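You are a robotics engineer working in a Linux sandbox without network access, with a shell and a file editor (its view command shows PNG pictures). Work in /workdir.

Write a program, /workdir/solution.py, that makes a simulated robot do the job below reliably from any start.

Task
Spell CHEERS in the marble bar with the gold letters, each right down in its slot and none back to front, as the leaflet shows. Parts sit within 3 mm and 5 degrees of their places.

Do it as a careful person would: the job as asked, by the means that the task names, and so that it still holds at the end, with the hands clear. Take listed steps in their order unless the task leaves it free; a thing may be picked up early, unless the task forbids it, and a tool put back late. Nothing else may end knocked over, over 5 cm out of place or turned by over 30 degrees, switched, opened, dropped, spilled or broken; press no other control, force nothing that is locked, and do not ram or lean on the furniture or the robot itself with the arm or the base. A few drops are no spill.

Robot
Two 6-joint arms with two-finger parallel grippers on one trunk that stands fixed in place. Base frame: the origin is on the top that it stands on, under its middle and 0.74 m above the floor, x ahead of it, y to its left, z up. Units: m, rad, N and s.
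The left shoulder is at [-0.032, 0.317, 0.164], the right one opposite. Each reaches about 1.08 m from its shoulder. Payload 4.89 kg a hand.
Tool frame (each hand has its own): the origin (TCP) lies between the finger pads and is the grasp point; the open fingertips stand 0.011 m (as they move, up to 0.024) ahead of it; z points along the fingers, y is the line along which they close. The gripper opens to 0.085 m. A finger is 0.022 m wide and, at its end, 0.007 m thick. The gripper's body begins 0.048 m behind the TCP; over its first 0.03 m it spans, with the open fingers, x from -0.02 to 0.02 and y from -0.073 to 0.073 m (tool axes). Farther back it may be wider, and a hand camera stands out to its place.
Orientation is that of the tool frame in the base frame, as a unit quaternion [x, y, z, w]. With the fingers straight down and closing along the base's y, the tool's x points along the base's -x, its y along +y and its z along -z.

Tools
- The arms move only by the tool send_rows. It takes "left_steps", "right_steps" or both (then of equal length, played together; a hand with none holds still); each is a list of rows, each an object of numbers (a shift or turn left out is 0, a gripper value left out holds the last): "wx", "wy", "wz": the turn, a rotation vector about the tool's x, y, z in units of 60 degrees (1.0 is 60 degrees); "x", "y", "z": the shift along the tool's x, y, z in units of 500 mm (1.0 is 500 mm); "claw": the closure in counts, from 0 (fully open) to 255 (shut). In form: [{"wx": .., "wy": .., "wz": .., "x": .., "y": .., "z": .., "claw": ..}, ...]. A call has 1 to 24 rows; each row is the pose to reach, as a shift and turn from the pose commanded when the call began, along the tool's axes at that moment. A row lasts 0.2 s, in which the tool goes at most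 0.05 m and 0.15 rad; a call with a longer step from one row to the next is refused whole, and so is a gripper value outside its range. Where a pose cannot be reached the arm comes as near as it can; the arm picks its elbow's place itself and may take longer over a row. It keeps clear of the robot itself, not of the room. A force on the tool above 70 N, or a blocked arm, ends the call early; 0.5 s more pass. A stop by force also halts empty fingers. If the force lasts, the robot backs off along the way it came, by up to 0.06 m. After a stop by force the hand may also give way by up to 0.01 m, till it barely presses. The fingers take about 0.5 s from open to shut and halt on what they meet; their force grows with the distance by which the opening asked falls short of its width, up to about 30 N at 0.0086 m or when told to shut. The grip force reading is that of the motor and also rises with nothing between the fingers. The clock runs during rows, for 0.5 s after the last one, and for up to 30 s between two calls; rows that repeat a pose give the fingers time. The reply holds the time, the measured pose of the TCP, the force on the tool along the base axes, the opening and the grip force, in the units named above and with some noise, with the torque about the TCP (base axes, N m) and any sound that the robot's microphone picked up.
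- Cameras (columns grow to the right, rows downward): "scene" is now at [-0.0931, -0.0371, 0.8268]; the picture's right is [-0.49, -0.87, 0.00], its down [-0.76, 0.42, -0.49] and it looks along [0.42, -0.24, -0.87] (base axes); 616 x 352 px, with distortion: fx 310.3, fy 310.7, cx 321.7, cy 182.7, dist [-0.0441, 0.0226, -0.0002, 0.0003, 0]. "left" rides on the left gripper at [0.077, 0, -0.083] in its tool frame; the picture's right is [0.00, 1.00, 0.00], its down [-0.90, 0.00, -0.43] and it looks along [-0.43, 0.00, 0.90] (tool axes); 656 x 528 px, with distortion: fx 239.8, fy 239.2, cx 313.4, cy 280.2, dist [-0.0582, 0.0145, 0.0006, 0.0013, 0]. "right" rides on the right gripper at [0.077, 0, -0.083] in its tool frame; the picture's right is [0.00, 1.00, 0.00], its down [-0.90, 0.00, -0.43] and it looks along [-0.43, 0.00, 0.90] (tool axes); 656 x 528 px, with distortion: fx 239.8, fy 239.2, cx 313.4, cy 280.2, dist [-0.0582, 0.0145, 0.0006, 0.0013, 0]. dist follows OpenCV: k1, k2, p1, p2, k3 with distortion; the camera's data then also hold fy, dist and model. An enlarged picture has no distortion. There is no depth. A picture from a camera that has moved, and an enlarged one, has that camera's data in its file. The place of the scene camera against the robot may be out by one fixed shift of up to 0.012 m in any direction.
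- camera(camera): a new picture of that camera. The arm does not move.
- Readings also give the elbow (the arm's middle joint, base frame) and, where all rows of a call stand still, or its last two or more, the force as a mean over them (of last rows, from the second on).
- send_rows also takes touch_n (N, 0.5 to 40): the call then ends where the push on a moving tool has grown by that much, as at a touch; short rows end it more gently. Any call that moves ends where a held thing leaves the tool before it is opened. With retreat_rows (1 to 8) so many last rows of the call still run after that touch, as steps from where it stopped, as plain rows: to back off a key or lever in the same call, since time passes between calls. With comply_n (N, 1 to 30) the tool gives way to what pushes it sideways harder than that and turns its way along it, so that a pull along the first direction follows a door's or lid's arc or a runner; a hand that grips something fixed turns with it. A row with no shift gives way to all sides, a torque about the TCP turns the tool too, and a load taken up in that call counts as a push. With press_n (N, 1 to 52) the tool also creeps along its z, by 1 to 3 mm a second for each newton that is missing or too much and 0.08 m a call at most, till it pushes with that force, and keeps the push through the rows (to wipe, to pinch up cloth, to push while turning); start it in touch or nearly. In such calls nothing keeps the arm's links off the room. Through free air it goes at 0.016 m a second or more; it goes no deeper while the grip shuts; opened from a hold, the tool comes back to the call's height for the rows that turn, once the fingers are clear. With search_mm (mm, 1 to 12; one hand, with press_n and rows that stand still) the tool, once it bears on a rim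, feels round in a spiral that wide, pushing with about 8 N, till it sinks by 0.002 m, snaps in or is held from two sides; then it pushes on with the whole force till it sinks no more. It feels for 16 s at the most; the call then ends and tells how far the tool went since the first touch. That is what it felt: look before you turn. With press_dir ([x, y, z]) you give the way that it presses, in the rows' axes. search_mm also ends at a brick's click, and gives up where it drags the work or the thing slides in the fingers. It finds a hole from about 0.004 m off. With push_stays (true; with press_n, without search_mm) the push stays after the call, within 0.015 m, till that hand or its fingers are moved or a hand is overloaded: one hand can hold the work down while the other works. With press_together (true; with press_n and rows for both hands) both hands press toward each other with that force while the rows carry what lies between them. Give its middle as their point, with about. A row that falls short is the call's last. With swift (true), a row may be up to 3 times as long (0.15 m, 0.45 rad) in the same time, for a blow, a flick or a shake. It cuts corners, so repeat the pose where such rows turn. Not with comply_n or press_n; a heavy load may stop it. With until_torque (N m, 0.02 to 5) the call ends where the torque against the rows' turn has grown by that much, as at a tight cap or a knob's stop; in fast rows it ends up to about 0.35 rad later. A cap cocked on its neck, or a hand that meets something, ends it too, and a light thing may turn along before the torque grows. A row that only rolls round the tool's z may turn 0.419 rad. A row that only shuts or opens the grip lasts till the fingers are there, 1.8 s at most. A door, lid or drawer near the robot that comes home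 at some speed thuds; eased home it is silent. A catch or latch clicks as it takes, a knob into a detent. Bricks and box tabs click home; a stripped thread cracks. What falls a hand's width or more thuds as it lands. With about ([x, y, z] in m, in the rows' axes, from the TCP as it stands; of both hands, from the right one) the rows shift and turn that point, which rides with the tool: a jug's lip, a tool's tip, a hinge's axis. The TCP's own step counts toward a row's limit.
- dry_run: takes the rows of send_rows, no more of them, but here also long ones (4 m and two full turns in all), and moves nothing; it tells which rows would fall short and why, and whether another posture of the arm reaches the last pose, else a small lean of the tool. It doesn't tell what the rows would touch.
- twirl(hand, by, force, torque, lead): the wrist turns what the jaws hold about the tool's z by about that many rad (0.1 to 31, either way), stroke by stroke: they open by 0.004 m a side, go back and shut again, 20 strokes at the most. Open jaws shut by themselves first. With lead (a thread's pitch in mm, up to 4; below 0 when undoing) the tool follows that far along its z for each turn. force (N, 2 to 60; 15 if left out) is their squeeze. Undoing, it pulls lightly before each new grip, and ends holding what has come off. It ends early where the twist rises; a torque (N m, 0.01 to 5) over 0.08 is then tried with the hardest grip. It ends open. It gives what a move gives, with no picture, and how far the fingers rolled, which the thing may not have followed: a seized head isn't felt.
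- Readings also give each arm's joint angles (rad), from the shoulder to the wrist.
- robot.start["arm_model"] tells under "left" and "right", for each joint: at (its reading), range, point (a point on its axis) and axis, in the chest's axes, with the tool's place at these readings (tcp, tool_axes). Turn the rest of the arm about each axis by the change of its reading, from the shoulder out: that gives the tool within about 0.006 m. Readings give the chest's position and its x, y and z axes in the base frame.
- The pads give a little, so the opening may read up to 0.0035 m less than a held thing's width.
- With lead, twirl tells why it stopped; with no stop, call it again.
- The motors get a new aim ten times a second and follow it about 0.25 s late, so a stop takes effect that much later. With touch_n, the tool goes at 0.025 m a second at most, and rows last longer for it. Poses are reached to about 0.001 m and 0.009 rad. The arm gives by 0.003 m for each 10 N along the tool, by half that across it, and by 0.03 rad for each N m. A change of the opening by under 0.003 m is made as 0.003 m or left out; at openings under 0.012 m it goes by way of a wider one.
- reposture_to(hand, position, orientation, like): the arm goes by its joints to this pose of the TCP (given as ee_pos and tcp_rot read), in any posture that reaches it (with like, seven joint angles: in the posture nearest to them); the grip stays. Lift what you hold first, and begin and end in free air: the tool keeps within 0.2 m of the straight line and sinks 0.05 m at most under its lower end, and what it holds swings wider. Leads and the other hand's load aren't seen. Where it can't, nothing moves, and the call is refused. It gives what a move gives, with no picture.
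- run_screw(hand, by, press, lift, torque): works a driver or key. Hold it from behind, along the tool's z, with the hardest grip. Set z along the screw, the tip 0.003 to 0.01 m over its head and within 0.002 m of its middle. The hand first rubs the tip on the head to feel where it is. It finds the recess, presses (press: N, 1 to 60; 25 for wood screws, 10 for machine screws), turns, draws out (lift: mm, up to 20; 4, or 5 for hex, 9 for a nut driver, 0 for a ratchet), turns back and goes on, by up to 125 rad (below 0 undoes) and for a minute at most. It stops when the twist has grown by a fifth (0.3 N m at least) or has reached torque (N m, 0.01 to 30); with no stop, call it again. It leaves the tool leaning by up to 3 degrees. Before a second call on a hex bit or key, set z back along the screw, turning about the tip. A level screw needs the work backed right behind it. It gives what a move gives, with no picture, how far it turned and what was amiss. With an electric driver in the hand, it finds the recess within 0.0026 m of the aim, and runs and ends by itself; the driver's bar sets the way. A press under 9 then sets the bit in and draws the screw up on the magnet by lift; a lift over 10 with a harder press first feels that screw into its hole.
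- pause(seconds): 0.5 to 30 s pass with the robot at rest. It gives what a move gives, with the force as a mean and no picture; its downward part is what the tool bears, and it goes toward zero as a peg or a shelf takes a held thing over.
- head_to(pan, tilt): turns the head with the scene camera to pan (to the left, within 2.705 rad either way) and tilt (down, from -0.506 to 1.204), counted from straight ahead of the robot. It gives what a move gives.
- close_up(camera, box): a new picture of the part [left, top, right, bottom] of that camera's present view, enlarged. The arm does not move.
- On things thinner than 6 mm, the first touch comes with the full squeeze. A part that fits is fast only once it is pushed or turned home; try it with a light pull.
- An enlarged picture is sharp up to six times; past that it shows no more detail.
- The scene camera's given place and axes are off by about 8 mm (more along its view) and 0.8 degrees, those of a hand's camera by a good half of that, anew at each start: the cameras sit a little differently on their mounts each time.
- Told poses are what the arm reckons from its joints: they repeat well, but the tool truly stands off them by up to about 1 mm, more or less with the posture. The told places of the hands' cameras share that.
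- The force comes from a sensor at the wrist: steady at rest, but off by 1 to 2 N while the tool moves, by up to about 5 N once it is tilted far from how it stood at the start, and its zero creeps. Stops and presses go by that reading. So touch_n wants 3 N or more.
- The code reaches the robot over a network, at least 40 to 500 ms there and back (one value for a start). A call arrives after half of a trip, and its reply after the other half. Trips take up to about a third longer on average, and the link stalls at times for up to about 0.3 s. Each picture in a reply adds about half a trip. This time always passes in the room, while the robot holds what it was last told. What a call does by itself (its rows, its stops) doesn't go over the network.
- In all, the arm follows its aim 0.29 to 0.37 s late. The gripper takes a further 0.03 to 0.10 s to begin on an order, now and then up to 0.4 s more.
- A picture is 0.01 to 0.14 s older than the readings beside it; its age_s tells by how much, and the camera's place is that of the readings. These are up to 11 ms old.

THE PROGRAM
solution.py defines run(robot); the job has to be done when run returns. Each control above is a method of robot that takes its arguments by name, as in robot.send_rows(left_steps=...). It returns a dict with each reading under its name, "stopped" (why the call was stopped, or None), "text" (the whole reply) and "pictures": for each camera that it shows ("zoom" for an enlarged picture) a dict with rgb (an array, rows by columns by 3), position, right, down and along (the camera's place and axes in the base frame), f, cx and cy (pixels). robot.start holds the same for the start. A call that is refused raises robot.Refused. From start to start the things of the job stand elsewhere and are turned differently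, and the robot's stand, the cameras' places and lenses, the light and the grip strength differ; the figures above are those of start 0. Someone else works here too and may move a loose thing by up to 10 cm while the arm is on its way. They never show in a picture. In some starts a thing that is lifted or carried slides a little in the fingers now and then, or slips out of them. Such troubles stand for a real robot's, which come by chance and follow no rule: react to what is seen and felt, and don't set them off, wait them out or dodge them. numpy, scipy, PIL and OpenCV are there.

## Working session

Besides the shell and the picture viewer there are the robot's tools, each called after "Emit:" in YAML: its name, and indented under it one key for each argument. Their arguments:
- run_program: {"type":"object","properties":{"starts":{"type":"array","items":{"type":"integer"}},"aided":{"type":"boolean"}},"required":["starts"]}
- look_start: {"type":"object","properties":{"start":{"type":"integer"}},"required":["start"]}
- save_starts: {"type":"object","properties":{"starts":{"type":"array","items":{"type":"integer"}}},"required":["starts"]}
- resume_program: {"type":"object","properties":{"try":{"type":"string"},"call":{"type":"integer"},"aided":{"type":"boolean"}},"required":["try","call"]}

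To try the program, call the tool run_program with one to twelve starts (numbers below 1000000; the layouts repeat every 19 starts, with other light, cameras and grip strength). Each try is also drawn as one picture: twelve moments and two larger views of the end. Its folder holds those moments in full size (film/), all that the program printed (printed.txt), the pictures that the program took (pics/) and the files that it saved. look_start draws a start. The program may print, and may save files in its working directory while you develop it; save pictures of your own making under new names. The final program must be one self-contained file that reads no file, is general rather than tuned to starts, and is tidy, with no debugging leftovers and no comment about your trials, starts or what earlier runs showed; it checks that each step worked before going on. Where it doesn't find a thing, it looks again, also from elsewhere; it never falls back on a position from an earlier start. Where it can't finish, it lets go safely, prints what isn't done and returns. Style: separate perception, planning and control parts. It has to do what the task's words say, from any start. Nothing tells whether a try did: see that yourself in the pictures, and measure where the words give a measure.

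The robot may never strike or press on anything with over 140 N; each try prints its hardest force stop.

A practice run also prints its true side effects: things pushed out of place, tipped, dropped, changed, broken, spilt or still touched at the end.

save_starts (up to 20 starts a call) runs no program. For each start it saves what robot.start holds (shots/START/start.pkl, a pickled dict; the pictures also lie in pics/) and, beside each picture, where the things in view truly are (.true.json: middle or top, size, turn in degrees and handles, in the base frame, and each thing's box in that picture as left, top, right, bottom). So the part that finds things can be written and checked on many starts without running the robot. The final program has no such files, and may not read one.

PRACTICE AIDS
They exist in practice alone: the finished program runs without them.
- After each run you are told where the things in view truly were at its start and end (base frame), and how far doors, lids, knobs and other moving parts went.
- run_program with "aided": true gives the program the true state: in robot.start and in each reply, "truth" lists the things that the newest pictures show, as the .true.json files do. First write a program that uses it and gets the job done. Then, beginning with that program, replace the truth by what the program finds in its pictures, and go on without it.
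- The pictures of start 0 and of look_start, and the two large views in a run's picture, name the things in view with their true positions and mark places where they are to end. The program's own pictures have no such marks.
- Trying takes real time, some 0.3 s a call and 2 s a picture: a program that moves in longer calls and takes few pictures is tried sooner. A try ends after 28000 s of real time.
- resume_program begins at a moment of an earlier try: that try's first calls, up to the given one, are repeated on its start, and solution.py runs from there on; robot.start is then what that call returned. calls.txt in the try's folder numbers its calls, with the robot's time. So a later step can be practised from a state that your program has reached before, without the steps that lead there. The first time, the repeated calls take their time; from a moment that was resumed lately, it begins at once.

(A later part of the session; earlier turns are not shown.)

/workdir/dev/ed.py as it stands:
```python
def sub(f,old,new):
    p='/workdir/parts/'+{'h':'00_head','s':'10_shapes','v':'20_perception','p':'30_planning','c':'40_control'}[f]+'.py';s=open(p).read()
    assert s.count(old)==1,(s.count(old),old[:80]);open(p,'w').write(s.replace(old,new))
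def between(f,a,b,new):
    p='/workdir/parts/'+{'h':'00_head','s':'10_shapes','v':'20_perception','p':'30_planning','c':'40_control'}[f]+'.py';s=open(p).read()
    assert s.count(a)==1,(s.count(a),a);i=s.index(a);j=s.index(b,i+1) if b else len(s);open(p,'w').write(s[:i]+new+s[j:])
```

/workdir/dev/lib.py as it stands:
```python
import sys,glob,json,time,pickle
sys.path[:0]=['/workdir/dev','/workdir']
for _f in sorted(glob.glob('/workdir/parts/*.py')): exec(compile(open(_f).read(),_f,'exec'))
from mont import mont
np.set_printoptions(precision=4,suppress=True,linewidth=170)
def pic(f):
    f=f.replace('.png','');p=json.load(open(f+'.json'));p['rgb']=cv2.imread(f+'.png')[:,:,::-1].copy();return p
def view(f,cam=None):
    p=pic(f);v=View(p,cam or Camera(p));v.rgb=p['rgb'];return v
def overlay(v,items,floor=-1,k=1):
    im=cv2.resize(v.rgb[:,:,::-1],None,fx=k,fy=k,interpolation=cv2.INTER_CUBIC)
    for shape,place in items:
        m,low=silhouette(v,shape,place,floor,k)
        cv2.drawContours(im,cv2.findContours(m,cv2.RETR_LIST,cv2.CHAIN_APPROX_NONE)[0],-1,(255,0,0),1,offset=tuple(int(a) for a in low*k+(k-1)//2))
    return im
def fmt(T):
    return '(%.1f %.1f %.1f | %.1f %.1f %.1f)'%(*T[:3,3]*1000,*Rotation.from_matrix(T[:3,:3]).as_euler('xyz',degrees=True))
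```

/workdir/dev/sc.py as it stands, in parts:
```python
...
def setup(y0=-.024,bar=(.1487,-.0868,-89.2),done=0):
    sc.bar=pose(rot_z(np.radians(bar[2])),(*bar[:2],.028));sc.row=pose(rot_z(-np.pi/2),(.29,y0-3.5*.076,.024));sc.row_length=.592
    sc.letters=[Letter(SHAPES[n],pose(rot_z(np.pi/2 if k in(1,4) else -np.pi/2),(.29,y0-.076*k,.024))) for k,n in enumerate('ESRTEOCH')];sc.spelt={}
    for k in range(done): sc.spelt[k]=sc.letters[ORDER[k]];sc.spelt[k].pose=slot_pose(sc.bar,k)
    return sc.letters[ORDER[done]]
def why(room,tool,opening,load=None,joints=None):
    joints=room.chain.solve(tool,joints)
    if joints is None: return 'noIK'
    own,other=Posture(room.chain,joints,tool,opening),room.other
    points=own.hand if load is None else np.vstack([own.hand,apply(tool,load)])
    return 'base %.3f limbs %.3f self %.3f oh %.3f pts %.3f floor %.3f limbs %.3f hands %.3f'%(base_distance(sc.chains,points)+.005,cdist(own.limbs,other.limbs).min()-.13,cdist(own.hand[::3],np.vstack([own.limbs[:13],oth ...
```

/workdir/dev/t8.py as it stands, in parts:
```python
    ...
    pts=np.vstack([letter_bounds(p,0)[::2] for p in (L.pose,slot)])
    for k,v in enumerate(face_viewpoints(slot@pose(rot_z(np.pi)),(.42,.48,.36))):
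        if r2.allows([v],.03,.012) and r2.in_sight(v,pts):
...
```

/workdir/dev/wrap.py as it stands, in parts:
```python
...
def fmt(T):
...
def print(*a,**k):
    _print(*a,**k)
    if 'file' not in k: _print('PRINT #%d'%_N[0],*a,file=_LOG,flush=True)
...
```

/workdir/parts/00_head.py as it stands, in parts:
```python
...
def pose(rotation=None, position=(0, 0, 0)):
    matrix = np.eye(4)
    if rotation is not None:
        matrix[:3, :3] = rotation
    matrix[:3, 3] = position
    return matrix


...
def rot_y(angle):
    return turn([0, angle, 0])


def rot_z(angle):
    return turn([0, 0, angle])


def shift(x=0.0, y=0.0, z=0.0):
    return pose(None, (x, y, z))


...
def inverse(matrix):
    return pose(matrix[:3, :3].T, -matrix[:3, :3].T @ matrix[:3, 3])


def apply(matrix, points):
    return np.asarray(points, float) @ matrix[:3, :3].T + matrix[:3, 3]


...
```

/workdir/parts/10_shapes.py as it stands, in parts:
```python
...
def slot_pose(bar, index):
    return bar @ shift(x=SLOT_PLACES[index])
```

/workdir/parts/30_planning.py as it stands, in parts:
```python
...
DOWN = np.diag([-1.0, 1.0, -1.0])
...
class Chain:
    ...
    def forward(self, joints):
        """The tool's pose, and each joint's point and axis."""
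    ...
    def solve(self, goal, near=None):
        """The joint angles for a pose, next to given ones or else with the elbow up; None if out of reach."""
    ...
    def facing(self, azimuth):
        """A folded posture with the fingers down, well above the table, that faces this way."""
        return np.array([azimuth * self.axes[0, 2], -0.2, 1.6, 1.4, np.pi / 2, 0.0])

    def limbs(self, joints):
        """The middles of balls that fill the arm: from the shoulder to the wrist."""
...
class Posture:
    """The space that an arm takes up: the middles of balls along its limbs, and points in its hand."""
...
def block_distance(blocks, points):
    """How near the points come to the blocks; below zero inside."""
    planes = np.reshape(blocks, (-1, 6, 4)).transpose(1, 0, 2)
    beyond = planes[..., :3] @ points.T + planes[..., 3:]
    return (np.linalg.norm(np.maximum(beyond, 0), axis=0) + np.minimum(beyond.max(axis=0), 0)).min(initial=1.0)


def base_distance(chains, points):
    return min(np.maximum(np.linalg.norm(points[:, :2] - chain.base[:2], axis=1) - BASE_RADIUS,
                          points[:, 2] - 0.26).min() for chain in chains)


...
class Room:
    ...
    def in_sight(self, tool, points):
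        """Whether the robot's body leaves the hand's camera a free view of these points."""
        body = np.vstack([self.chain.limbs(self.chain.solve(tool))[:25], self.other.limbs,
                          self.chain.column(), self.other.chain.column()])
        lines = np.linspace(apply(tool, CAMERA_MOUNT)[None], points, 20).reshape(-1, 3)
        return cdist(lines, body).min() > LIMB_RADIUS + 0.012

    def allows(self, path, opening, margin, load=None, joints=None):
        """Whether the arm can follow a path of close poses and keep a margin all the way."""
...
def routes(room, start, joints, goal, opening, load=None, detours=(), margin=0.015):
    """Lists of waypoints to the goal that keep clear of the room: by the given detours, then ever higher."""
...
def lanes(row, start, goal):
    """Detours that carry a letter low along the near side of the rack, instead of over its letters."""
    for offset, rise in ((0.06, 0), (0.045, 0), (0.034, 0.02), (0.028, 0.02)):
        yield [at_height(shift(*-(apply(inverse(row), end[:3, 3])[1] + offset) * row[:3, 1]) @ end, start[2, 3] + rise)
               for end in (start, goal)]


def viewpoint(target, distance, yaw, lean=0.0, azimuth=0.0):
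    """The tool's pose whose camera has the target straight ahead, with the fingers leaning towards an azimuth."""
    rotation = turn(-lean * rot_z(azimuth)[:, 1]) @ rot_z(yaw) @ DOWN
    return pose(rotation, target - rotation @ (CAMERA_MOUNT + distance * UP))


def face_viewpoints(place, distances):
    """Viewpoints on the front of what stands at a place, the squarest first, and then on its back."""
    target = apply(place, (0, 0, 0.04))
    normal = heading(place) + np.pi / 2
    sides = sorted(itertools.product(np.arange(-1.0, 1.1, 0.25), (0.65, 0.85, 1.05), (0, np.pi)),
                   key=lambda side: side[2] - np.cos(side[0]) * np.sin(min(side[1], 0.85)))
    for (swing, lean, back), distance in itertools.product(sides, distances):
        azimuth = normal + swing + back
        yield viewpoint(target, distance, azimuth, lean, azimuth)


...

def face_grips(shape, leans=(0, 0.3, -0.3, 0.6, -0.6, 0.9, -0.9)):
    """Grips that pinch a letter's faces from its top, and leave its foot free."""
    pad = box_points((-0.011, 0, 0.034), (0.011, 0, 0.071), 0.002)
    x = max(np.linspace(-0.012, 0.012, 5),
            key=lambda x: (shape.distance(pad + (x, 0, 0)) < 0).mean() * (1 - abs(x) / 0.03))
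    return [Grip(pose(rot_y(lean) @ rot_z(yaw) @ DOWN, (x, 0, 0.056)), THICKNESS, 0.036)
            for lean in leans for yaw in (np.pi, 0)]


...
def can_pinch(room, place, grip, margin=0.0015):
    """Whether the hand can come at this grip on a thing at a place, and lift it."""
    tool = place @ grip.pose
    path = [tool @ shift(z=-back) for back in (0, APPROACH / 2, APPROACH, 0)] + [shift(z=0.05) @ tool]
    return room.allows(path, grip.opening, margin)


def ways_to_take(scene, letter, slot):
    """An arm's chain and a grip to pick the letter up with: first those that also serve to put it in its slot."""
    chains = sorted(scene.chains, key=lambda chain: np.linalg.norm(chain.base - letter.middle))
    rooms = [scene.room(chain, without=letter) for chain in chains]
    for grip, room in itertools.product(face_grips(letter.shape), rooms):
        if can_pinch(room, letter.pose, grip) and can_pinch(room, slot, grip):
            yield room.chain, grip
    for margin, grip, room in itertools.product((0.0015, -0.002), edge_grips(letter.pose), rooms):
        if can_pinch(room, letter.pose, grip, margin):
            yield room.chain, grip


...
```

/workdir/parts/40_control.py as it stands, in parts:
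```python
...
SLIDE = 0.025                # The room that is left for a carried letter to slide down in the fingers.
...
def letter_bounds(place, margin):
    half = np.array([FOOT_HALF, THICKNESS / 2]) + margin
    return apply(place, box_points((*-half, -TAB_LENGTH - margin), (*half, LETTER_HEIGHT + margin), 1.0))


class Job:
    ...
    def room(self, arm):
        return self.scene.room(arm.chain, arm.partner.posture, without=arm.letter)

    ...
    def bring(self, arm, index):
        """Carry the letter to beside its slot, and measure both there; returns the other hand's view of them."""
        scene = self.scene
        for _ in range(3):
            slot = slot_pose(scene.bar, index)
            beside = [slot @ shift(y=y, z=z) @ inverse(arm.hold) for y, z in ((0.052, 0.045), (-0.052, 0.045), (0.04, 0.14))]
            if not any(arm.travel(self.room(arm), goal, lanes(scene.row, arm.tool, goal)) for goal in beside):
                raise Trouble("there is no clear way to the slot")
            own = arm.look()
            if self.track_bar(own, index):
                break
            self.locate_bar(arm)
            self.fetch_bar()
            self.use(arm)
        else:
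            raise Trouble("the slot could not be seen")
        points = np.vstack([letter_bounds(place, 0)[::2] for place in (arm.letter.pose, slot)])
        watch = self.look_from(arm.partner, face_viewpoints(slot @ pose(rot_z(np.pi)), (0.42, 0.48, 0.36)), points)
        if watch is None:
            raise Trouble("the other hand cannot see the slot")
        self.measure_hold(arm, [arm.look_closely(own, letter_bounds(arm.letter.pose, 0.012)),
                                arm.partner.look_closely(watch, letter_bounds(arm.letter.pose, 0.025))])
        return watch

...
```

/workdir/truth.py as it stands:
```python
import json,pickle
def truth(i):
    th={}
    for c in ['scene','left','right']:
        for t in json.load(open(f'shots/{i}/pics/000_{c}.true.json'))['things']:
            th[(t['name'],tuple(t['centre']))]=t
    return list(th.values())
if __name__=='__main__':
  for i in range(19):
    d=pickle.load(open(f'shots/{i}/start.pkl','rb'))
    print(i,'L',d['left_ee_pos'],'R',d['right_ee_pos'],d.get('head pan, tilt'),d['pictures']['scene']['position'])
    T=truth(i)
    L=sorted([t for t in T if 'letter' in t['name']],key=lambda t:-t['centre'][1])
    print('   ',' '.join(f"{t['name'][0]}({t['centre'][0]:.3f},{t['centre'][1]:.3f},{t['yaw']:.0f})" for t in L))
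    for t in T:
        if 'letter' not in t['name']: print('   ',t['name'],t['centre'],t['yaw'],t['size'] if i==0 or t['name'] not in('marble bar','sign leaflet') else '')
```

```bash
cd /workdir && cat > dev/e1.py <<'E'
exec(open('/workdir/dev/ed.py').read())
sub('p','''    for (swing, lean, back), distance in itertools.product(sides, distances):
        azimuth = normal + swing + back
        yield viewpoint(target, distance, azimuth, lean, azimuth)''','''    for (swing, lean, back), roll, distance in itertools.product(sides, (0, 0.7, -0.7), distances):
        azimuth = normal + swing + back
        yield viewpoint(target, distance, azimuth + roll, lean, azimuth)''')
E
python3 dev/e1.py; python3 dev/t8.py; cat > dev/t10.py <<'E'
exec(open('/workdir/dev/sc.py').read())
for ix in (0,3):
    L=setup(-.074,(.1607,-.0893,-86.3),ix);slot=slot_pose(sc.bar,ix);t=time.time()
    ch,g=next(ways_to_take(sc,L,slot));room=sc.room(ch,without=L);hold=inverse(g.pose)
    start=shift(z=.052)@L.pose@g.pose;goal=slot@shift(y=.052,z=.045)@g.pose
    skin=apply(hold,L.shape.skin);load=np.vstack([skin,skin[::2]+(0,0,SLIDE)])
    print(fmt(start),why(room,start,.014,load));print(fmt(goal),why(room,goal,.014,load))
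    for a,b in lanes(sc.row,start,goal):
        print('lane')
        for s in np.linspace(0,1,12)[:5]:
            p=a.copy();p[:3,3]+=s*(b-a)[:3,3]
            print('  ',fmt(p),why(room,p,.014,load))
E
python3 dev/t10.py
```

```text
C right (-12.0 0.0 56.0 | 180.0 0.0 -0.0) 256,-468,152 256,91,152 0.1s
   watch 0 (348.7 81.0 348.3 | 180.0 48.7 0.8) 10 0.0s
H right (-12.0 0.0 56.0 | 180.0 0.0 -0.0) 256,-544,152 256,25,152 0.1s
   watch 0 (349.7 15.0 348.3 | 180.0 48.7 0.8) 9 0.0s
E right (0.0 0.0 56.0 | 180.0 0.0 -0.0) 230,-24,132 230,-53,132 0.0s
   watch 0 (350.6 -51.0 348.3 | 180.0 48.7 0.8) 9 0.0s
E right (0.0 0.0 56.0 | 180.0 0.0 -0.0) 245,-328,132 245,-119,132 0.1s
   watch 0 (351.5 -117.0 348.3 | 180.0 48.7 0.8) 9 0.0s
R right (0.0 0.0 56.0 | 180.0 0.0 -0.0) 230,-176,132 230,-185,132 0.0s
   watch 0 (352.4 -183.0 348.3 | 180.0 48.7 0.8) 9 0.0s
S left (0.0 0.0 56.0 | 180.0 0.0 -0.0) 230,-100,132 230,-251,132 0.1s
   NO WATCH
C right (-12.0 0.0 56.0 | 180.0 17.2 0.0) 290,-518,262 201,91,262 0.2s
   watch 0 (352.0 88.4 348.3 | 180.0 48.7 3.7) 10 0.0s
H right (-12.0 0.0 56.0 | 180.0 0.0 -0.0) 256,-594,152 256,25,152 0.1s
   watch 0 (356.3 22.6 348.3 | 180.0 48.7 3.7) 9 0.0s
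E right (0.0 0.0 56.0 | 180.0 0.0 -0.0) 230,-74,132 230,-53,132 0.0s
   watch 0 (360.5 -43.3 348.3 | 180.0 48.7 3.7) 9 0.0s
E right (0.0 0.0 56.0 | 180.0 0.0 -0.0) 290,-378,262 215,-119,262 0.1s
   watch 0 (364.8 -109.2 348.3 | 180.0 48.7 3.7) 9 0.0s
R right (0.0 0.0 56.0 | 180.0 0.0 -0.0) 230,-226,132 230,-185,132 0.0s
   watch 36 (359.5 -125.5 348.3 | 180.0 48.7 18.0) 9 0.1s
S left (0.0 0.0 56.0 | 180.0 0.0 -0.0) 230,-150,132 230,-251,132 0.1s
   NO WATCH
(290.0 -518.0 132.0 | -180.0 17.2 -90.0) base 0.098 limbs 0.330 self 0.071 oh 0.423 pts 0.010 floor 0.034 limbs 0.041 hands 0.737
(201.2 90.7 129.0 | 180.0 17.2 -86.3) base 0.236 limbs 0.162 self 0.101 oh 0.232 pts 0.007 floor 0.031 limbs 0.094 hands 0.284
lane
   (230.0 -518.0 132.0 | -180.0 17.2 -90.0) noIK
   (230.0 -462.7 132.0 | -180.0 17.2 -90.0) base 0.019 limbs 0.227 self -0.018 oh 0.331 pts 0.036 floor 0.034 limbs 0.033 hands 0.699
   (230.0 -407.3 132.0 | -180.0 17.2 -90.0) base 0.012 limbs 0.176 self -0.051 oh 0.354 pts 0.036 floor 0.034 limbs 0.038 hands 0.649
   (230.0 -352.0 132.0 | -180.0 17.2 -90.0) base 0.015 limbs 0.185 self -0.063 oh 0.442 pts 0.036 floor 0.034 limbs 0.054 hands 0.599
   (230.0 -296.7 132.0 | -180.0 17.2 -90.0) base 0.038 limbs 0.295 self -0.056 oh 0.524 pts 0.016 floor 0.034 limbs 0.076 hands 0.549
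lane
   (245.0 -518.0 132.0 | -180.0 17.2 -90.0) base 0.061 limbs 0.300 self 0.037 oh 0.373 pts 0.029 floor 0.034 limbs 0.033 hands 0.746
   (245.0 -462.7 132.0 | -180.0 17.2 -90.0) base 0.034 limbs 0.235 self -0.006 oh 0.355 pts 0.022 floor 0.034 limbs 0.036 hands 0.695
   (245.0 -407.3 132.0 | -180.0 17.2 -90.0) base 0.027 limbs 0.194 self -0.037 oh 0.384 pts 0.023 floor 0.034 limbs 0.044 hands 0.645
   (245.0 -352.0 132.0 | -180.0 17.2 -90.0) base 0.029 limbs 0.216 self -0.051 oh 0.469 pts 0.022 floor 0.034 limbs 0.062 hands 0.594
   (245.0 -296.7 132.0 | -180.0 17.2 -90.0) base 0.050 limbs 0.313 self -0.038 oh 0.523 pts 0.022 floor 0.034 limbs 0.076 hands 0.544
lane
   (256.0 -518.0 152.0 | -180.0 17.2 -90.0) base 0.069 limbs 0.298 self 0.050 oh 0.382 pts 0.028 floor 0.054 limbs 0.034 hands 0.739
   (256.0 -462.7 152.0 | -180.0 17.2 -90.0) base 0.044 limbs 0.240 self 0.011 oh 0.371 pts 0.020 floor 0.054 limbs 0.039 hands 0.687
   (256.0 -407.3 152.0 | -180.0 17.2 -90.0) base 0.038 limbs 0.208 self -0.016 oh 0.404 pts 0.020 floor 0.054 limbs 0.048 hands 0.636
   (256.0 -352.0 152.0 | -180.0 17.2 -90.0) base 0.040 limbs 0.235 self -0.026 oh 0.485 pts 0.020 floor 0.054 limbs 0.068 hands 0.585
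   (256.0 -296.7 152.0 | -180.0 17.2 -90.0) base 0.060 limbs 0.325 self -0.014 oh 0.517 pts 0.020 floor 0.054 limbs 0.076 hands 0.535
lane
   (262.0 -518.0 152.0 | -180.0 17.2 -90.0) base 0.074 limbs 0.301 self 0.054 oh 0.388 pts 0.024 floor 0.054 limbs 0.035 hands 0.737
   (262.0 -462.7 152.0 | -180.0 17.2 -90.0) base 0.050 limbs 0.246 self 0.016 oh 0.380 pts 0.014 floor 0.054 limbs 0.040 hands 0.685
   (262.0 -407.3 152.0 | -180.0 17.2 -90.0) base 0.044 limbs 0.217 self -0.011 oh 0.413 pts 0.014 floor 0.054 limbs 0.050 hands 0.634
   (262.0 -352.0 152.0 | -180.0 17.2 -90.0) base 0.046 limbs 0.245 self -0.020 oh 0.491 pts 0.014 floor 0.054 limbs 0.071 hands 0.583
   (262.0 -296.7 152.0 | -180.0 17.2 -90.0) base 0.065 limbs 0.329 self -0.007 oh 0.515 pts 0.014 floor 0.054 limbs 0.076 hands 0.533
(290.0 -378.0 132.0 | 180.0 0.0 90.0) base 0.074 limbs 0.336 self 0.039 oh 0.519 pts 0.009 floor 0.033 limbs 0.072 hands 0.535
(214.7 -118.9 129.0 | -180.0 0.0 -86.3) base 0.157 limbs 0.302 self 0.157 oh 0.324 pts 0.010 floor 0.030 limbs 0.140 hands 0.388
lane
   (230.0 -378.0 132.0 | 180.0 0.0 90.0) base 0.015 limbs 0.271 self -0.028 oh 0.526 pts 0.032 floor 0.033 limbs 0.076 hands 0.553
   (230.0 -354.4 132.0 | 180.0 0.0 90.0) base 0.022 limbs 0.331 self -0.023 oh 0.521 pts 0.032 floor 0.033 limbs 0.076 hands 0.533
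   (230.0 -330.9 132.0 | 180.0 0.0 90.0) base 0.034 limbs 0.386 self -0.013 oh 0.502 pts 0.032 floor 0.033 limbs 0.080 hands 0.513
   (230.0 -307.3 132.0 | 180.0 0.0 90.0) base 0.048 limbs 0.394 self 0.001 oh 0.480 pts 0.021 floor 0.033 limbs 0.087 hands 0.493
   (230.0 -283.8 132.0 | 180.0 0.0 90.0) base 0.065 limbs 0.393 self 0.019 oh 0.459 pts 0.021 floor 0.033 limbs 0.097 hands 0.473
lane
   (245.0 -378.0 132.0 | 180.0 0.0 90.0) base 0.029 limbs 0.293 self -0.012 oh 0.526 pts 0.018 floor 0.033 limbs 0.076 hands 0.548
   (245.0 -354.4 132.0 | 180.0 0.0 90.0) base 0.036 limbs 0.344 self -0.006 oh 0.517 pts 0.018 floor 0.033 limbs 0.077 hands 0.528
   (245.0 -330.9 132.0 | 180.0 0.0 90.0) base 0.046 limbs 0.390 self 0.004 oh 0.496 pts 0.018 floor 0.033 limbs 0.081 hands 0.507
   (245.0 -307.3 132.0 | 180.0 0.0 90.0) base 0.060 limbs 0.394 self 0.017 oh 0.475 pts 0.018 floor 0.033 limbs 0.088 hands 0.487
   (245.0 -283.8 132.0 | 180.0 0.0 90.0) base 0.075 limbs 0.393 self 0.034 oh 0.453 pts 0.018 floor 0.033 limbs 0.097 hands 0.467
lane
   (256.0 -378.0 152.0 | 180.0 0.0 90.0) base 0.040 limbs 0.306 self 0.010 oh 0.523 pts 0.028 floor 0.053 limbs 0.076 hands 0.538
   (256.0 -354.4 152.0 | 180.0 0.0 90.0) base 0.046 limbs 0.351 self 0.014 oh 0.512 pts 0.020 floor 0.053 limbs 0.077 hands 0.517
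   (256.0 -330.9 152.0 | 180.0 0.0 90.0) base 0.056 limbs 0.393 self 0.022 oh 0.491 pts 0.020 floor 0.053 limbs 0.081 hands 0.496
   (256.0 -307.3 152.0 | 180.0 0.0 90.0) base 0.068 limbs 0.394 self 0.034 oh 0.469 pts 0.020 floor 0.053 limbs 0.088 hands 0.476
   (256.0 -283.8 152.0 | 180.0 0.0 90.0) base 0.083 limbs 0.393 self 0.049 oh 0.447 pts 0.020 floor 0.053 limbs 0.097 hands 0.455
lane
   (262.0 -378.0 152.0 | 180.0 0.0 90.0) base 0.046 limbs 0.313 self 0.016 oh 0.522 pts 0.024 floor 0.053 limbs 0.076 hands 0.537
   (262.0 -354.4 152.0 | 180.0 0.0 90.0) base 0.052 limbs 0.354 self 0.020 oh 0.510 pts 0.014 floor 0.053 limbs 0.078 hands 0.515
   (262.0 -330.9 152.0 | 180.0 0.0 90.0) base 0.061 limbs 0.395 self 0.028 oh 0.489 pts 0.014 floor 0.053 limbs 0.082 hands 0.494
   (262.0 -307.3 152.0 | 180.0 0.0 90.0) base 0.073 limbs 0.394 self 0.040 oh 0.467 pts 0.014 floor 0.053 limbs 0.089 hands 0.474
   (262.0 -283.8 152.0 | 180.0 0.0 90.0) base 0.088 limbs 0.393 self 0.055 oh 0.445 pts 0.014 floor 0.053 limbs 0.097 hands 0.453
```

```bash
cd /workdir && cat > dev/t10.py <<'E'
exec(open('/workdir/dev/sc.py').read())
for y0,bar in ((-.024,(.1487,-.0868,-89.2)),):
    ix=5
    L=setup(y0,bar,ix);slot=slot_pose(sc.bar,ix);t=time.time()
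    ch,g=next(ways_to_take(sc,L,slot));room=sc.room(ch,without=L);hold=inverse(g.pose)
    goal=slot@shift(y=.052,z=.045)@g.pose
    L.pose=goal@hold;oc=sc.chains[1-sc.chains.index(ch)];r2=sc.room(oc,Posture(ch,ch.solve(goal),goal,.014));t=time.time()
    pts=np.vstack([letter_bounds(p,0)[::2] for p in (L.pose,slot)])
    for k,v in enumerate(face_viewpoints(slot@pose(rot_z(np.pi)),(.42,))):
        a=r2.allows([v],.03,.012)
        w=why(r2,v,.03)
        if k<50 and w!='noIK': print(k,fmt(v),w,a,a and r2.in_sight(v,pts),a and len(next(routes(r2,oc.parked.tool,oc.solve(oc.parked.tool),v,.03),[])))
    for az in np.arange(-2.75,0.3,.25):
        q=RC.facing(az);print(az,why(r2,RC.forward(q)[0],.03,None,q))
E
python3 dev/t10.py
```

```text
1 (366.0 -298.4 334.7 | -143.7 35.1 52.7) base 0.213 limbs -0.001 self 0.049 oh -0.016 pts 0.043 floor 0.302 limbs 0.032 hands 0.116 False False False
2 (364.6 -199.2 334.7 | 143.7 35.1 -51.1) base 0.255 limbs 0.006 self 0.025 oh 0.007 pts 0.043 floor 0.302 limbs 0.034 hands 0.117 True True 0
4 (414.7 -297.7 286.8 | -131.7 41.6 60.2) base 0.259 limbs -0.053 self 0.097 oh -0.031 pts -0.028 floor 0.252 limbs -0.045 hands 0.125 False False False
5 (413.3 -198.5 286.8 | 131.7 41.6 -58.6) base 0.295 limbs -0.048 self 0.075 oh -0.017 pts -0.028 floor 0.252 limbs -0.043 hands 0.129 False False False
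7 (347.8 -350.1 334.7 | -143.7 35.1 38.4) base 0.183 limbs -0.011 self 0.055 oh -0.044 pts 0.043 floor 0.302 limbs 0.030 hands 0.117 False False False
8 (371.0 -253.7 334.7 | 143.7 35.1 -65.4) base 0.231 limbs -0.001 self 0.049 oh -0.016 pts 0.040 floor 0.302 limbs 0.032 hands 0.116 False False False
10 (395.1 -361.5 286.8 | -131.7 41.6 45.9) base 0.225 limbs -0.052 self 0.102 oh -0.048 pts -0.028 floor 0.252 limbs -0.019 hands 0.134 False False False
11 (418.3 -265.1 286.8 | 131.7 41.6 -73.0) base 0.268 limbs -0.053 self 0.098 oh -0.033 pts -0.028 floor 0.252 limbs -0.042 hands 0.126 False False False
13 (370.8 -243.8 334.7 | -143.7 35.1 67.0) base 0.239 limbs 0.006 self 0.034 oh 0.007 pts 0.040 floor 0.302 limbs 0.034 hands 0.115 True True 0
14 (345.0 -148.0 334.7 | 143.7 35.1 -36.8) base 0.271 limbs 0.017 self -0.014 oh 0.027 pts 0.043 floor 0.302 limbs 0.060 hands 0.119 False False False
16 (417.9 -231.0 286.8 | -131.7 41.6 74.6) base 0.287 limbs -0.047 self 0.075 oh -0.014 pts -0.028 floor 0.252 limbs -0.040 hands 0.128 False False False
17 (392.0 -135.3 286.8 | 131.7 41.6 -44.3) base 0.315 limbs -0.044 self 0.035 oh 0.003 pts -0.028 floor 0.252 limbs -0.014 hands 0.139 False False False
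19 (317.3 -395.8 334.7 | -143.7 35.1 24.1) base 0.144 limbs -0.027 self 0.064 oh -0.068 pts 0.043 floor 0.302 limbs 0.006 hands 0.105 False False False
20 (363.7 -308.0 334.7 | 143.7 35.1 -79.8) base 0.202 limbs -0.011 self 0.052 oh -0.044 pts 0.042 floor 0.302 limbs 0.030 hands 0.121 False False False
22 (360.4 -418.5 286.8 | -131.7 41.6 31.6) base 0.184 limbs -0.048 self 0.110 oh -0.068 pts -0.028 floor 0.252 limbs 0.006 hands 0.122 False False False
23 (406.7 -330.8 286.8 | 131.7 41.6 -87.3) base 0.235 limbs -0.051 self 0.101 oh -0.051 pts -0.028 floor 0.252 limbs -0.012 hands 0.134 False False False
25 (362.0 -189.6 334.7 | -143.7 35.1 81.4) base 0.260 limbs 0.017 self -0.012 oh 0.027 pts 0.043 floor 0.302 limbs 0.060 hands 0.119 False False False
26 (313.2 -103.2 334.7 | 143.7 35.1 -22.5) base 0.282 limbs 0.033 self -0.054 oh 0.046 pts 0.043 floor 0.302 limbs 0.099 hands 0.119 False False False
28 (404.4 -165.7 286.8 | -131.7 41.6 88.9) base 0.309 limbs -0.043 self 0.034 oh 0.007 pts -0.028 floor 0.252 limbs -0.008 hands 0.138 False False False
29 (355.7 -79.3 286.8 | 131.7 41.6 -30.0) base 0.329 limbs -0.034 self 0.007 oh 0.025 pts -0.028 floor 0.252 limbs 0.019 hands 0.143 False False False
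31 (308.7 -299.2 371.9 | -153.9 27.6 47.4) base 0.163 limbs 0.035 self -0.004 oh -0.013 pts 0.108 floor 0.340 limbs 0.048 hands 0.103 False False False
32 (307.4 -200.0 371.9 | 153.9 27.6 -45.8) base 0.204 limbs 0.058 self -0.017 oh 0.019 pts 0.108 floor 0.340 limbs 0.080 hands 0.104 False False False
34 (292.1 -336.7 371.9 | -153.9 27.6 33.1) base 0.136 limbs 0.015 self 0.004 oh -0.044 pts 0.110 floor 0.340 limbs 0.030 hands 0.106 False False False
35 (315.3 -240.3 371.9 | 153.9 27.6 -60.1) base 0.183 limbs 0.040 self -0.005 oh -0.005 pts 0.110 floor 0.340 limbs 0.055 hands 0.101 False False False
37 (315.6 -258.7 371.9 | -153.9 27.6 61.7) base 0.185 limbs 0.053 self -0.007 oh 0.013 pts 0.110 floor 0.340 limbs 0.072 hands 0.102 False False False
38 (289.7 -162.9 371.9 | 153.9 27.6 -31.5) base 0.222 limbs 0.046 self -0.062 oh 0.041 pts 0.111 floor 0.340 limbs 0.105 hands 0.105 False False False
40 (276.5 -432.4 334.7 | -143.7 35.1 9.7) base 0.102 limbs -0.044 self 0.076 oh -0.051 pts 0.057 floor 0.302 limbs -0.020 hands 0.097 False False False
41 (343.1 -358.9 334.7 | 143.7 35.1 -94.1) base 0.165 limbs -0.027 self 0.059 oh -0.068 pts 0.046 floor 0.302 limbs 0.006 hands 0.108 False False False
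43 (312.6 -465.1 286.8 | -131.7 41.6 17.3) base 0.140 limbs -0.048 self 0.101 oh -0.055 pts -0.022 floor 0.252 limbs -0.020 hands 0.114 False False False
44 (379.2 -391.6 286.8 | 131.7 41.6 -101.6) base 0.198 limbs -0.048 self 0.108 oh -0.067 pts -0.022 floor 0.252 limbs 0.000 hands 0.126 False False False
46 (340.1 -139.3 334.7 | -143.7 35.1 95.7) base 0.275 limbs 0.033 self -0.055 oh 0.047 pts 0.046 floor 0.302 limbs 0.100 hands 0.118 False False False
47 (271.4 -67.7 334.7 | 143.7 35.1 -8.1) base 0.287 limbs 0.004 self -0.063 oh 0.067 pts 0.061 floor 0.302 limbs 0.128 hands 0.123 False False False
49 (375.2 -105.7 286.8 | -131.7 41.6 103.2) base 0.324 limbs -0.031 self -0.000 oh 0.029 pts -0.019 floor 0.252 limbs 0.027 hands 0.141 False False False
-2.75 base 0.235 limbs 0.131 self 0.276 oh 0.098 pts 0.619 floor 0.382 limbs 0.143 hands 0.514
-2.5 base 0.235 limbs 0.124 self 0.276 oh 0.080 pts 0.584 floor 0.382 limbs 0.120 hands 0.507
-2.25 base 0.235 limbs 0.093 self 0.276 oh 0.058 pts 0.502 floor 0.382 limbs 0.086 hands 0.494
-2.0 base 0.235 limbs 0.057 self 0.276 oh 0.027 pts 0.407 floor 0.382 limbs 0.053 hands 0.476
-1.75 base 0.235 limbs 0.020 self 0.276 oh -0.007 pts 0.312 floor 0.382 limbs 0.032 hands 0.454
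-1.5 base 0.235 limbs -0.015 self 0.276 oh -0.041 pts 0.224 floor 0.382 limbs 0.029 hands 0.427
-1.25 base 0.235 limbs -0.043 self 0.276 oh -0.073 pts 0.151 floor 0.382 limbs 0.032 hands 0.392
-1.0 base 0.235 limbs -0.054 self 0.276 oh -0.070 pts 0.110 floor 0.382 limbs -0.003 hands 0.357
-0.75 base 0.235 limbs -0.047 self 0.255 oh -0.053 pts 0.102 floor 0.382 limbs -0.020 hands 0.325
-0.5 base 0.235 limbs -0.024 self 0.205 oh -0.068 pts 0.102 floor 0.382 limbs 0.002 hands 0.299
-0.25 base 0.235 limbs 0.007 self 0.155 oh -0.047 pts 0.101 floor 0.382 limbs 0.029 hands 0.274
0.0 base 0.235 limbs 0.040 self 0.112 oh -0.009 pts 0.102 floor 0.382 limbs 0.052 hands 0.232
0.25 base 0.235 limbs 0.074 self 0.047 oh 0.024 pts 0.105 floor 0.382 limbs 0.085 hands 0.204
```

```bash
cd /workdir && cat > dev/t10.py <<'E'
exec(open('/workdir/dev/sc.py').read())
for y0,bar in ((-.024,(.1487,-.0868,-89.2)),(-.024,(.1487,-.0668,-89.2)),(-.024,(.17,-.0868,-89.2))):
  for ix in (5,4):
    L=setup(y0,bar,ix);slot=slot_pose(sc.bar,ix);t=time.time();room=sc.room(RC,without=L)
    print(bar,ix)
    for yaw in (np.pi,0):
      s=''
      for lean in np.radians(np.arange(-50,51,10)):
        T=slot@pose(rot_y(lean)@rot_z(yaw)@DOWN,(0,0,.056));r=[]
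        for z in (0,.065):
            T2=T@shift(z=-z);q=RC.solve(T2)
            if q is None: r.append(-99);continue
            own=Posture(RC,q,T2,.03)
            r.append(1000*min(cdist(own.hand[::3],own.limbs[:13]).min()-.087,base_distance(sc.chains,own.hand)+.005,block_distance(room.blocks,own.hand)+.01,block_distance(room.blocks,own.limbs)-.06))
        s+=' %4.0f/%-4.0f'%tuple(r)
      print('%.0f'%yaw,s)
E
python3 dev/t10.py; python3 truth.py 2>/dev/null | head -30
```

```text
(0.1487, -0.0868, -89.2) 5
3     5/18     12/19     20/23     27/30     17/32    -99/-11   -99/-65   -99/-99   -99/-99   -99/-99   -99/-99 
0     5/10     10/19     10/23     27/30     16/37    -99/-5    -99/-79   -99/-99   -99/-99   -99/-99   -99/-99 
(0.1487, -0.0868, -89.2) 4
3     5/18     12/19     20/23     27/30     32/37     36/44    -99/12    -99/-55   -99/-99   -99/-99   -99/-99 
0     5/10     10/19     10/23     27/30     32/37     36/44    -99/16    -99/-47   -99/-99   -99/-99   -99/-99 
(0.1487, -0.0668, -89.2) 5
3     5/18     12/19     20/23     27/30     32/37    -99/11    -99/-45   -99/-99   -99/-99   -99/-99   -99/-99 
0     5/10     10/19     10/23     27/30     32/37    -99/17    -99/-40   -99/-99   -99/-99   -99/-99   -99/-99 
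(0.1487, -0.0668, -89.2) 4
3     5/18     12/19     20/23     27/30     32/37     36/44     35/40    -99/-23   -99/-75   -99/-99   -99/-99 
0     5/10     10/19     10/23     27/30     32/37     36/44     35/42    -99/-19   -99/-65   -99/-99   -99/-99 
(0.17, -0.0868, -89.2) 5
3     5/18     12/19     20/23     27/30     29/37    -99/2     -99/-49   -80/-99   -99/-99   -99/-99   -99/-99 
0     5/10     10/19     10/23     27/30     27/37    -99/8     -99/-50   -85/-99   -99/-99   -99/-99   -99/-99 
(0.17, -0.0868, -89.2) 4
3     5/18     12/19     20/23     27/30     32/37     36/44    -99/23    -99/-40   -99/-68   -99/-99   -99/-99 
0     5/10     10/19     10/23     27/30     32/37     36/44    -99/27    -99/-34   -99/-66   -99/-99   -99/-99 
0 L [0.3847, -0.0496, 0.3249] R [0.199, -0.9552, 0.2716] [-0.508, 1.063] [-0.0931 -0.0371  0.8268]
    e(0.290,-0.024,-90) s(0.290,-0.100,90) r(0.290,-0.176,-90) t(0.290,-0.252,-90) e(0.290,-0.328,90) c(0.290,-0.480,-90) h(0.290,-0.556,-90)
    marble bar [0.196, -0.313, 0.014] -91.0 [0.41, 0.07, 0.028]
    flute bowl [0.24, 0.202, 0.076] -90.0 [0.048, 0.048, 0.152]
    flute bowl [0.285, 0.274, 0.076] -90.0 [0.048, 0.048, 0.152]
    sign leaflet [0.457, -0.411, 0.133] -93.0 [0.42, 0.193, 0.265]
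1 L [0.3863, -0.0456, 0.3461] R [0.2078, -0.9143, 0.2469] None [0.0539 0.2379 0.7773]
    e(0.290,-0.024,-90) s(0.290,-0.100,90) r(0.290,-0.176,-90) t(0.290,-0.252,-90) e(0.290,-0.328,90) c(0.290,-0.480,-90) h(0.290,-0.556,-90)
    marble bar [0.201, -0.301, 0.014] -82.0 
    flute bowl [0.24, 0.202, 0.076] -90.0 [0.048, 0.048, 0.152]
    flute bowl [0.285, 0.274, 0.076] -90.0 [0.048, 0.048, 0.152]
2 L [0.3827, -0.0644, 0.2875] R [0.1989, -0.9552, 0.2714] [-0.642, 1.005] [-0.0948 -0.0486  0.8314]
    e(0.290,-0.024,-90) s(0.290,-0.100,90) r(0.290,-0.176,-90) t(0.290,-0.252,-90) e(0.290,-0.328,90) o(0.290,-0.404,-90) c(0.290,-0.480,-90) h(0.290,-0.556,-90)
    marble bar [0.179, -0.249, 0.014] -92.0 
    sign leaflet [0.443, -0.288, 0.133] -98.0 
    flute bowl [0.24, 0.202, 0.076] -90.0 [0.048, 0.048, 0.152]
    flute bowl [0.285, 0.274, 0.076] -90.0 [0.048, 0.048, 0.152]
3 L [0.4718, -0.0485, 0.2897] R [0.2082, -0.9149, 0.3278] None [-0.5045 -0.0034  1.1378]
    e(0.290,-0.024,-90) s(0.290,-0.100,90) r(0.290,-0.176,-90) t(0.290,-0.252,-90) e(0.290,-0.328,90) c(0.290,-0.480,-90) h(0.290,-0.556,-90)
    marble bar [0.193, -0.301, 0.014] -85.0 
    sign leaflet [0.484, -0.246, 0.133] -77.0 
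    flute bowl [0.24, 0.202, 0.076] -90.0 [0.048, 0.048, 0.152]
    flute bowl [0.285, 0.274, 0.076] -90.0 [0.048, 0.048, 0.152]
4 L [0.469, -0.0739, 0.2781] R [0.1988, -0.9551, 0.2715] None [0.1166 0.4137 0.3593]
    e(0.290,-0.074,-90) s(0.290,-0.150,90) r(0.290,-0.226,-90) t(0.290,-0.302,-90) e(0.290,-0.378,90) c(0.290,-0.530,-90) h(0.290,-0.606,-90)
    marble bar [0.2, -0.347, 0.014] -92.0 
    flute bowl [0.24, 0.152, 0.076] -90.0 [0.048, 0.048, 0.152]
    flute bowl [0.285, 0.224, 0.076] -90.0 [0.048, 0.048, 0.152]
    sign leaflet [0.508, -0.461, 0.133] -97.0 
5 L [0.386, -0.0446, 0.3215] R [0.2078, -0.914, 0.314] [-0.674, 1.133] [-0.105  -0.0439  0.8216]
```

View /workdir/start0/pics/000_scene.png

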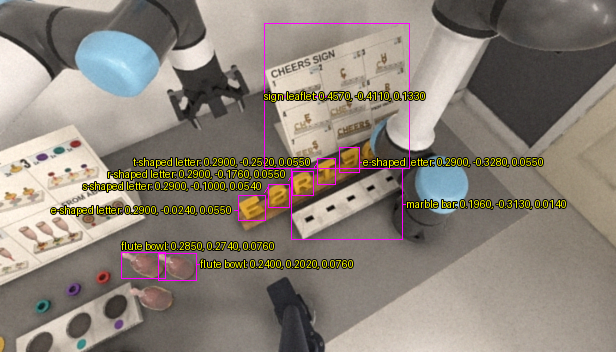

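```bash
cd /workdir && cat > dev/e1.py <<'E'
exec(open('/workdir/dev/ed.py').read())
sub('p','''    for grip, room in itertools.product(face_grips(letter.shape), rooms):
        if can_pinch(room, letter.pose, grip) and can_pinch(room, slot, grip):
            yield room.chain, grip
''','''    for play, room, grip in itertools.product((0.25, 0), rooms, face_grips(letter.shape)):
        if can_pinch(room, letter.pose, grip) and can_put_in(room, slot, grip, play):
            yield room.chain, grip
''')
sub('p','''def ways_to_take(''','''def can_put_in(room, slot, grip, play):
    """Whether a letter that is held by this grip can go into a slot, even if it turns a little in the fingers."""
    return all(can_pinch(room, slot, grip._replace(pose=grip.pose @ pose(rot_y(angle)))) for angle in {0, play, -play})


def ways_to_take(''')
sub('p','leans=(0, 0.3, -0.3, 0.6, -0.6, 0.9, -0.9)','leans=(0, 0.25, -0.25, 0.5, -0.5, 0.7, -0.7, 0.9, -0.9)')
sub('c','(0.42, 0.48, 0.36)','(0.42, 0.48, 0.36, 0.6)')
E
python3 dev/e1.py; sed -i 's/(.42,.48,.36)/(.42,.48,.36,.6)/' dev/t8.py; python3 dev/t8.py
cat > dev/t10.py <<'E'
exec(open('/workdir/dev/sc.py').read())
for y0,bar in ((-.024,(.1487,-.0868,-89.2)),):
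  for ix in range(6):
    L=setup(y0,bar,ix);slot=slot_pose(sc.bar,ix);t=time.time()
    ch=LC;room=sc.room(ch,without=L);g=next(g for g in face_grips(L.shape) if can_put_in(room,slot,g,.25));hold=inverse(g.pose)
    goal=slot@shift(y=.052,z=.045)@g.pose
    L.pose=goal@hold;oc=sc.chains[1-sc.chains.index(ch)];r2=sc.room(oc,Posture(ch,ch.solve(goal),goal,.014));t=time.time()
    pts=np.vstack([letter_bounds(p,0)[::2] for p in (L.pose,slot)])
    for k,v in enumerate(face_viewpoints(slot@pose(rot_z(np.pi)),(.42,.48,.36,.6))):
        if r2.allows([v],.03,.012) and r2.in_sight(v,pts):
            w=next(routes(r2,oc.parked.tool,oc.solve(oc.parked.tool),v,.03),None)
            if w: 
                r3=sc.room(ch,Posture(oc,oc.solve(v),v,.03),L)
                print(ix,fmt(g.pose),'   watch',k,fmt(v),len(w),'%.1fs'%(time.time()-t),why(r3,slot@g.pose,.03));break
    else: print('   NO WATCH')
E
python3 dev/t10.py
```

```text
C right (-12.0 0.0 56.0 | 180.0 0.0 -0.0) 256,-468,152 256,91,152 0.1s
   watch 0 (348.7 81.0 348.3 | 180.0 48.7 0.8) 10 0.0s
H right (-12.0 0.0 56.0 | 180.0 0.0 -0.0) 256,-544,152 256,25,152 0.1s
   watch 0 (349.7 15.0 348.3 | 180.0 48.7 0.8) 9 0.0s
E right (0.0 0.0 56.0 | 180.0 0.0 -0.0) 230,-24,132 230,-53,132 0.0s
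   watch 0 (350.6 -51.0 348.3 | 180.0 48.7 0.8) 9 0.0s
E right (0.0 0.0 56.0 | 180.0 0.0 -0.0) 245,-328,132 245,-119,132 0.1s
   watch 0 (351.5 -117.0 348.3 | 180.0 48.7 0.8) 9 0.0s
R right (0.0 0.0 56.0 | 180.0 -14.3 -0.0) 230,-176,132 230,-185,132 0.1s
   watch 0 (352.4 -183.0 348.3 | 180.0 48.7 0.8) 9 0.0s
S left (0.0 0.0 56.0 | 180.0 0.0 180.0) 230,-100,132 230,-251,132 0.2s
   NO WATCH
C right (-12.0 0.0 56.0 | 180.0 28.6 0.0) 290,-518,202 201,91,202 0.2s
   watch 0 (352.0 88.4 348.3 | 180.0 48.7 3.7) 10 0.0s
H right (-12.0 0.0 56.0 | 180.0 0.0 -0.0) 256,-594,152 256,25,152 0.1s
   watch 0 (356.3 22.6 348.3 | 180.0 48.7 3.7) 9 0.0s
E right (0.0 0.0 56.0 | 180.0 0.0 -0.0) 230,-74,132 230,-53,132 0.0s
   watch 0 (360.5 -43.3 348.3 | 180.0 48.7 3.7) 9 0.0s
E right (0.0 0.0 56.0 | 180.0 0.0 -0.0) 290,-378,262 215,-119,262 0.2s
   watch 0 (364.8 -109.2 348.3 | 180.0 48.7 3.7) 9 0.0s
R right (0.0 0.0 56.0 | 180.0 -14.3 -0.0) 230,-226,132 230,-185,132 0.1s
   watch 48 (359.5 -125.5 348.3 | 180.0 48.7 18.0) 9 0.2s
S left (0.0 0.0 56.0 | 180.0 0.0 -0.0) 230,-150,132 230,-251,132 0.2s
   NO WATCH
0 (-12.0 0.0 56.0 | 180.0 0.0 -0.0)    watch 72 (325.3 -16.3 348.3 | 180.0 48.7 -27.8) 10 3.1s base 0.194 limbs 0.232 self 0.171 oh 0.098 pts 0.027 floor 0.061 limbs 0.065 hands 0.178
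1 (-12.0 0.0 56.0 | 180.0 0.0 -0.0)    watch 72 (326.2 -82.3 348.3 | 180.0 48.7 -27.8) 10 4.4s base 0.259 limbs 0.200 self 0.135 oh 0.098 pts 0.015 floor 0.061 limbs 0.089 hands 0.178
2 (0.0 0.0 56.0 | 180.0 0.0 -0.0)    watch 28 (345.0 -152.2 334.7 | -143.7 35.1 38.4) 10 2.3s base 0.188 limbs 0.117 self 0.064 oh 0.100 pts 0.026 floor 0.061 limbs 0.092 hands 0.184
3 (0.0 0.0 56.0 | 180.0 0.0 -0.0)    watch 24 (345.9 -167.1 348.3 | 180.0 48.7 -13.5) 10 1.0s base 0.125 limbs 0.059 self 0.019 oh 0.092 pts 0.026 floor 0.061 limbs 0.092 hands 0.182
   NO WATCH
   NO WATCH
```

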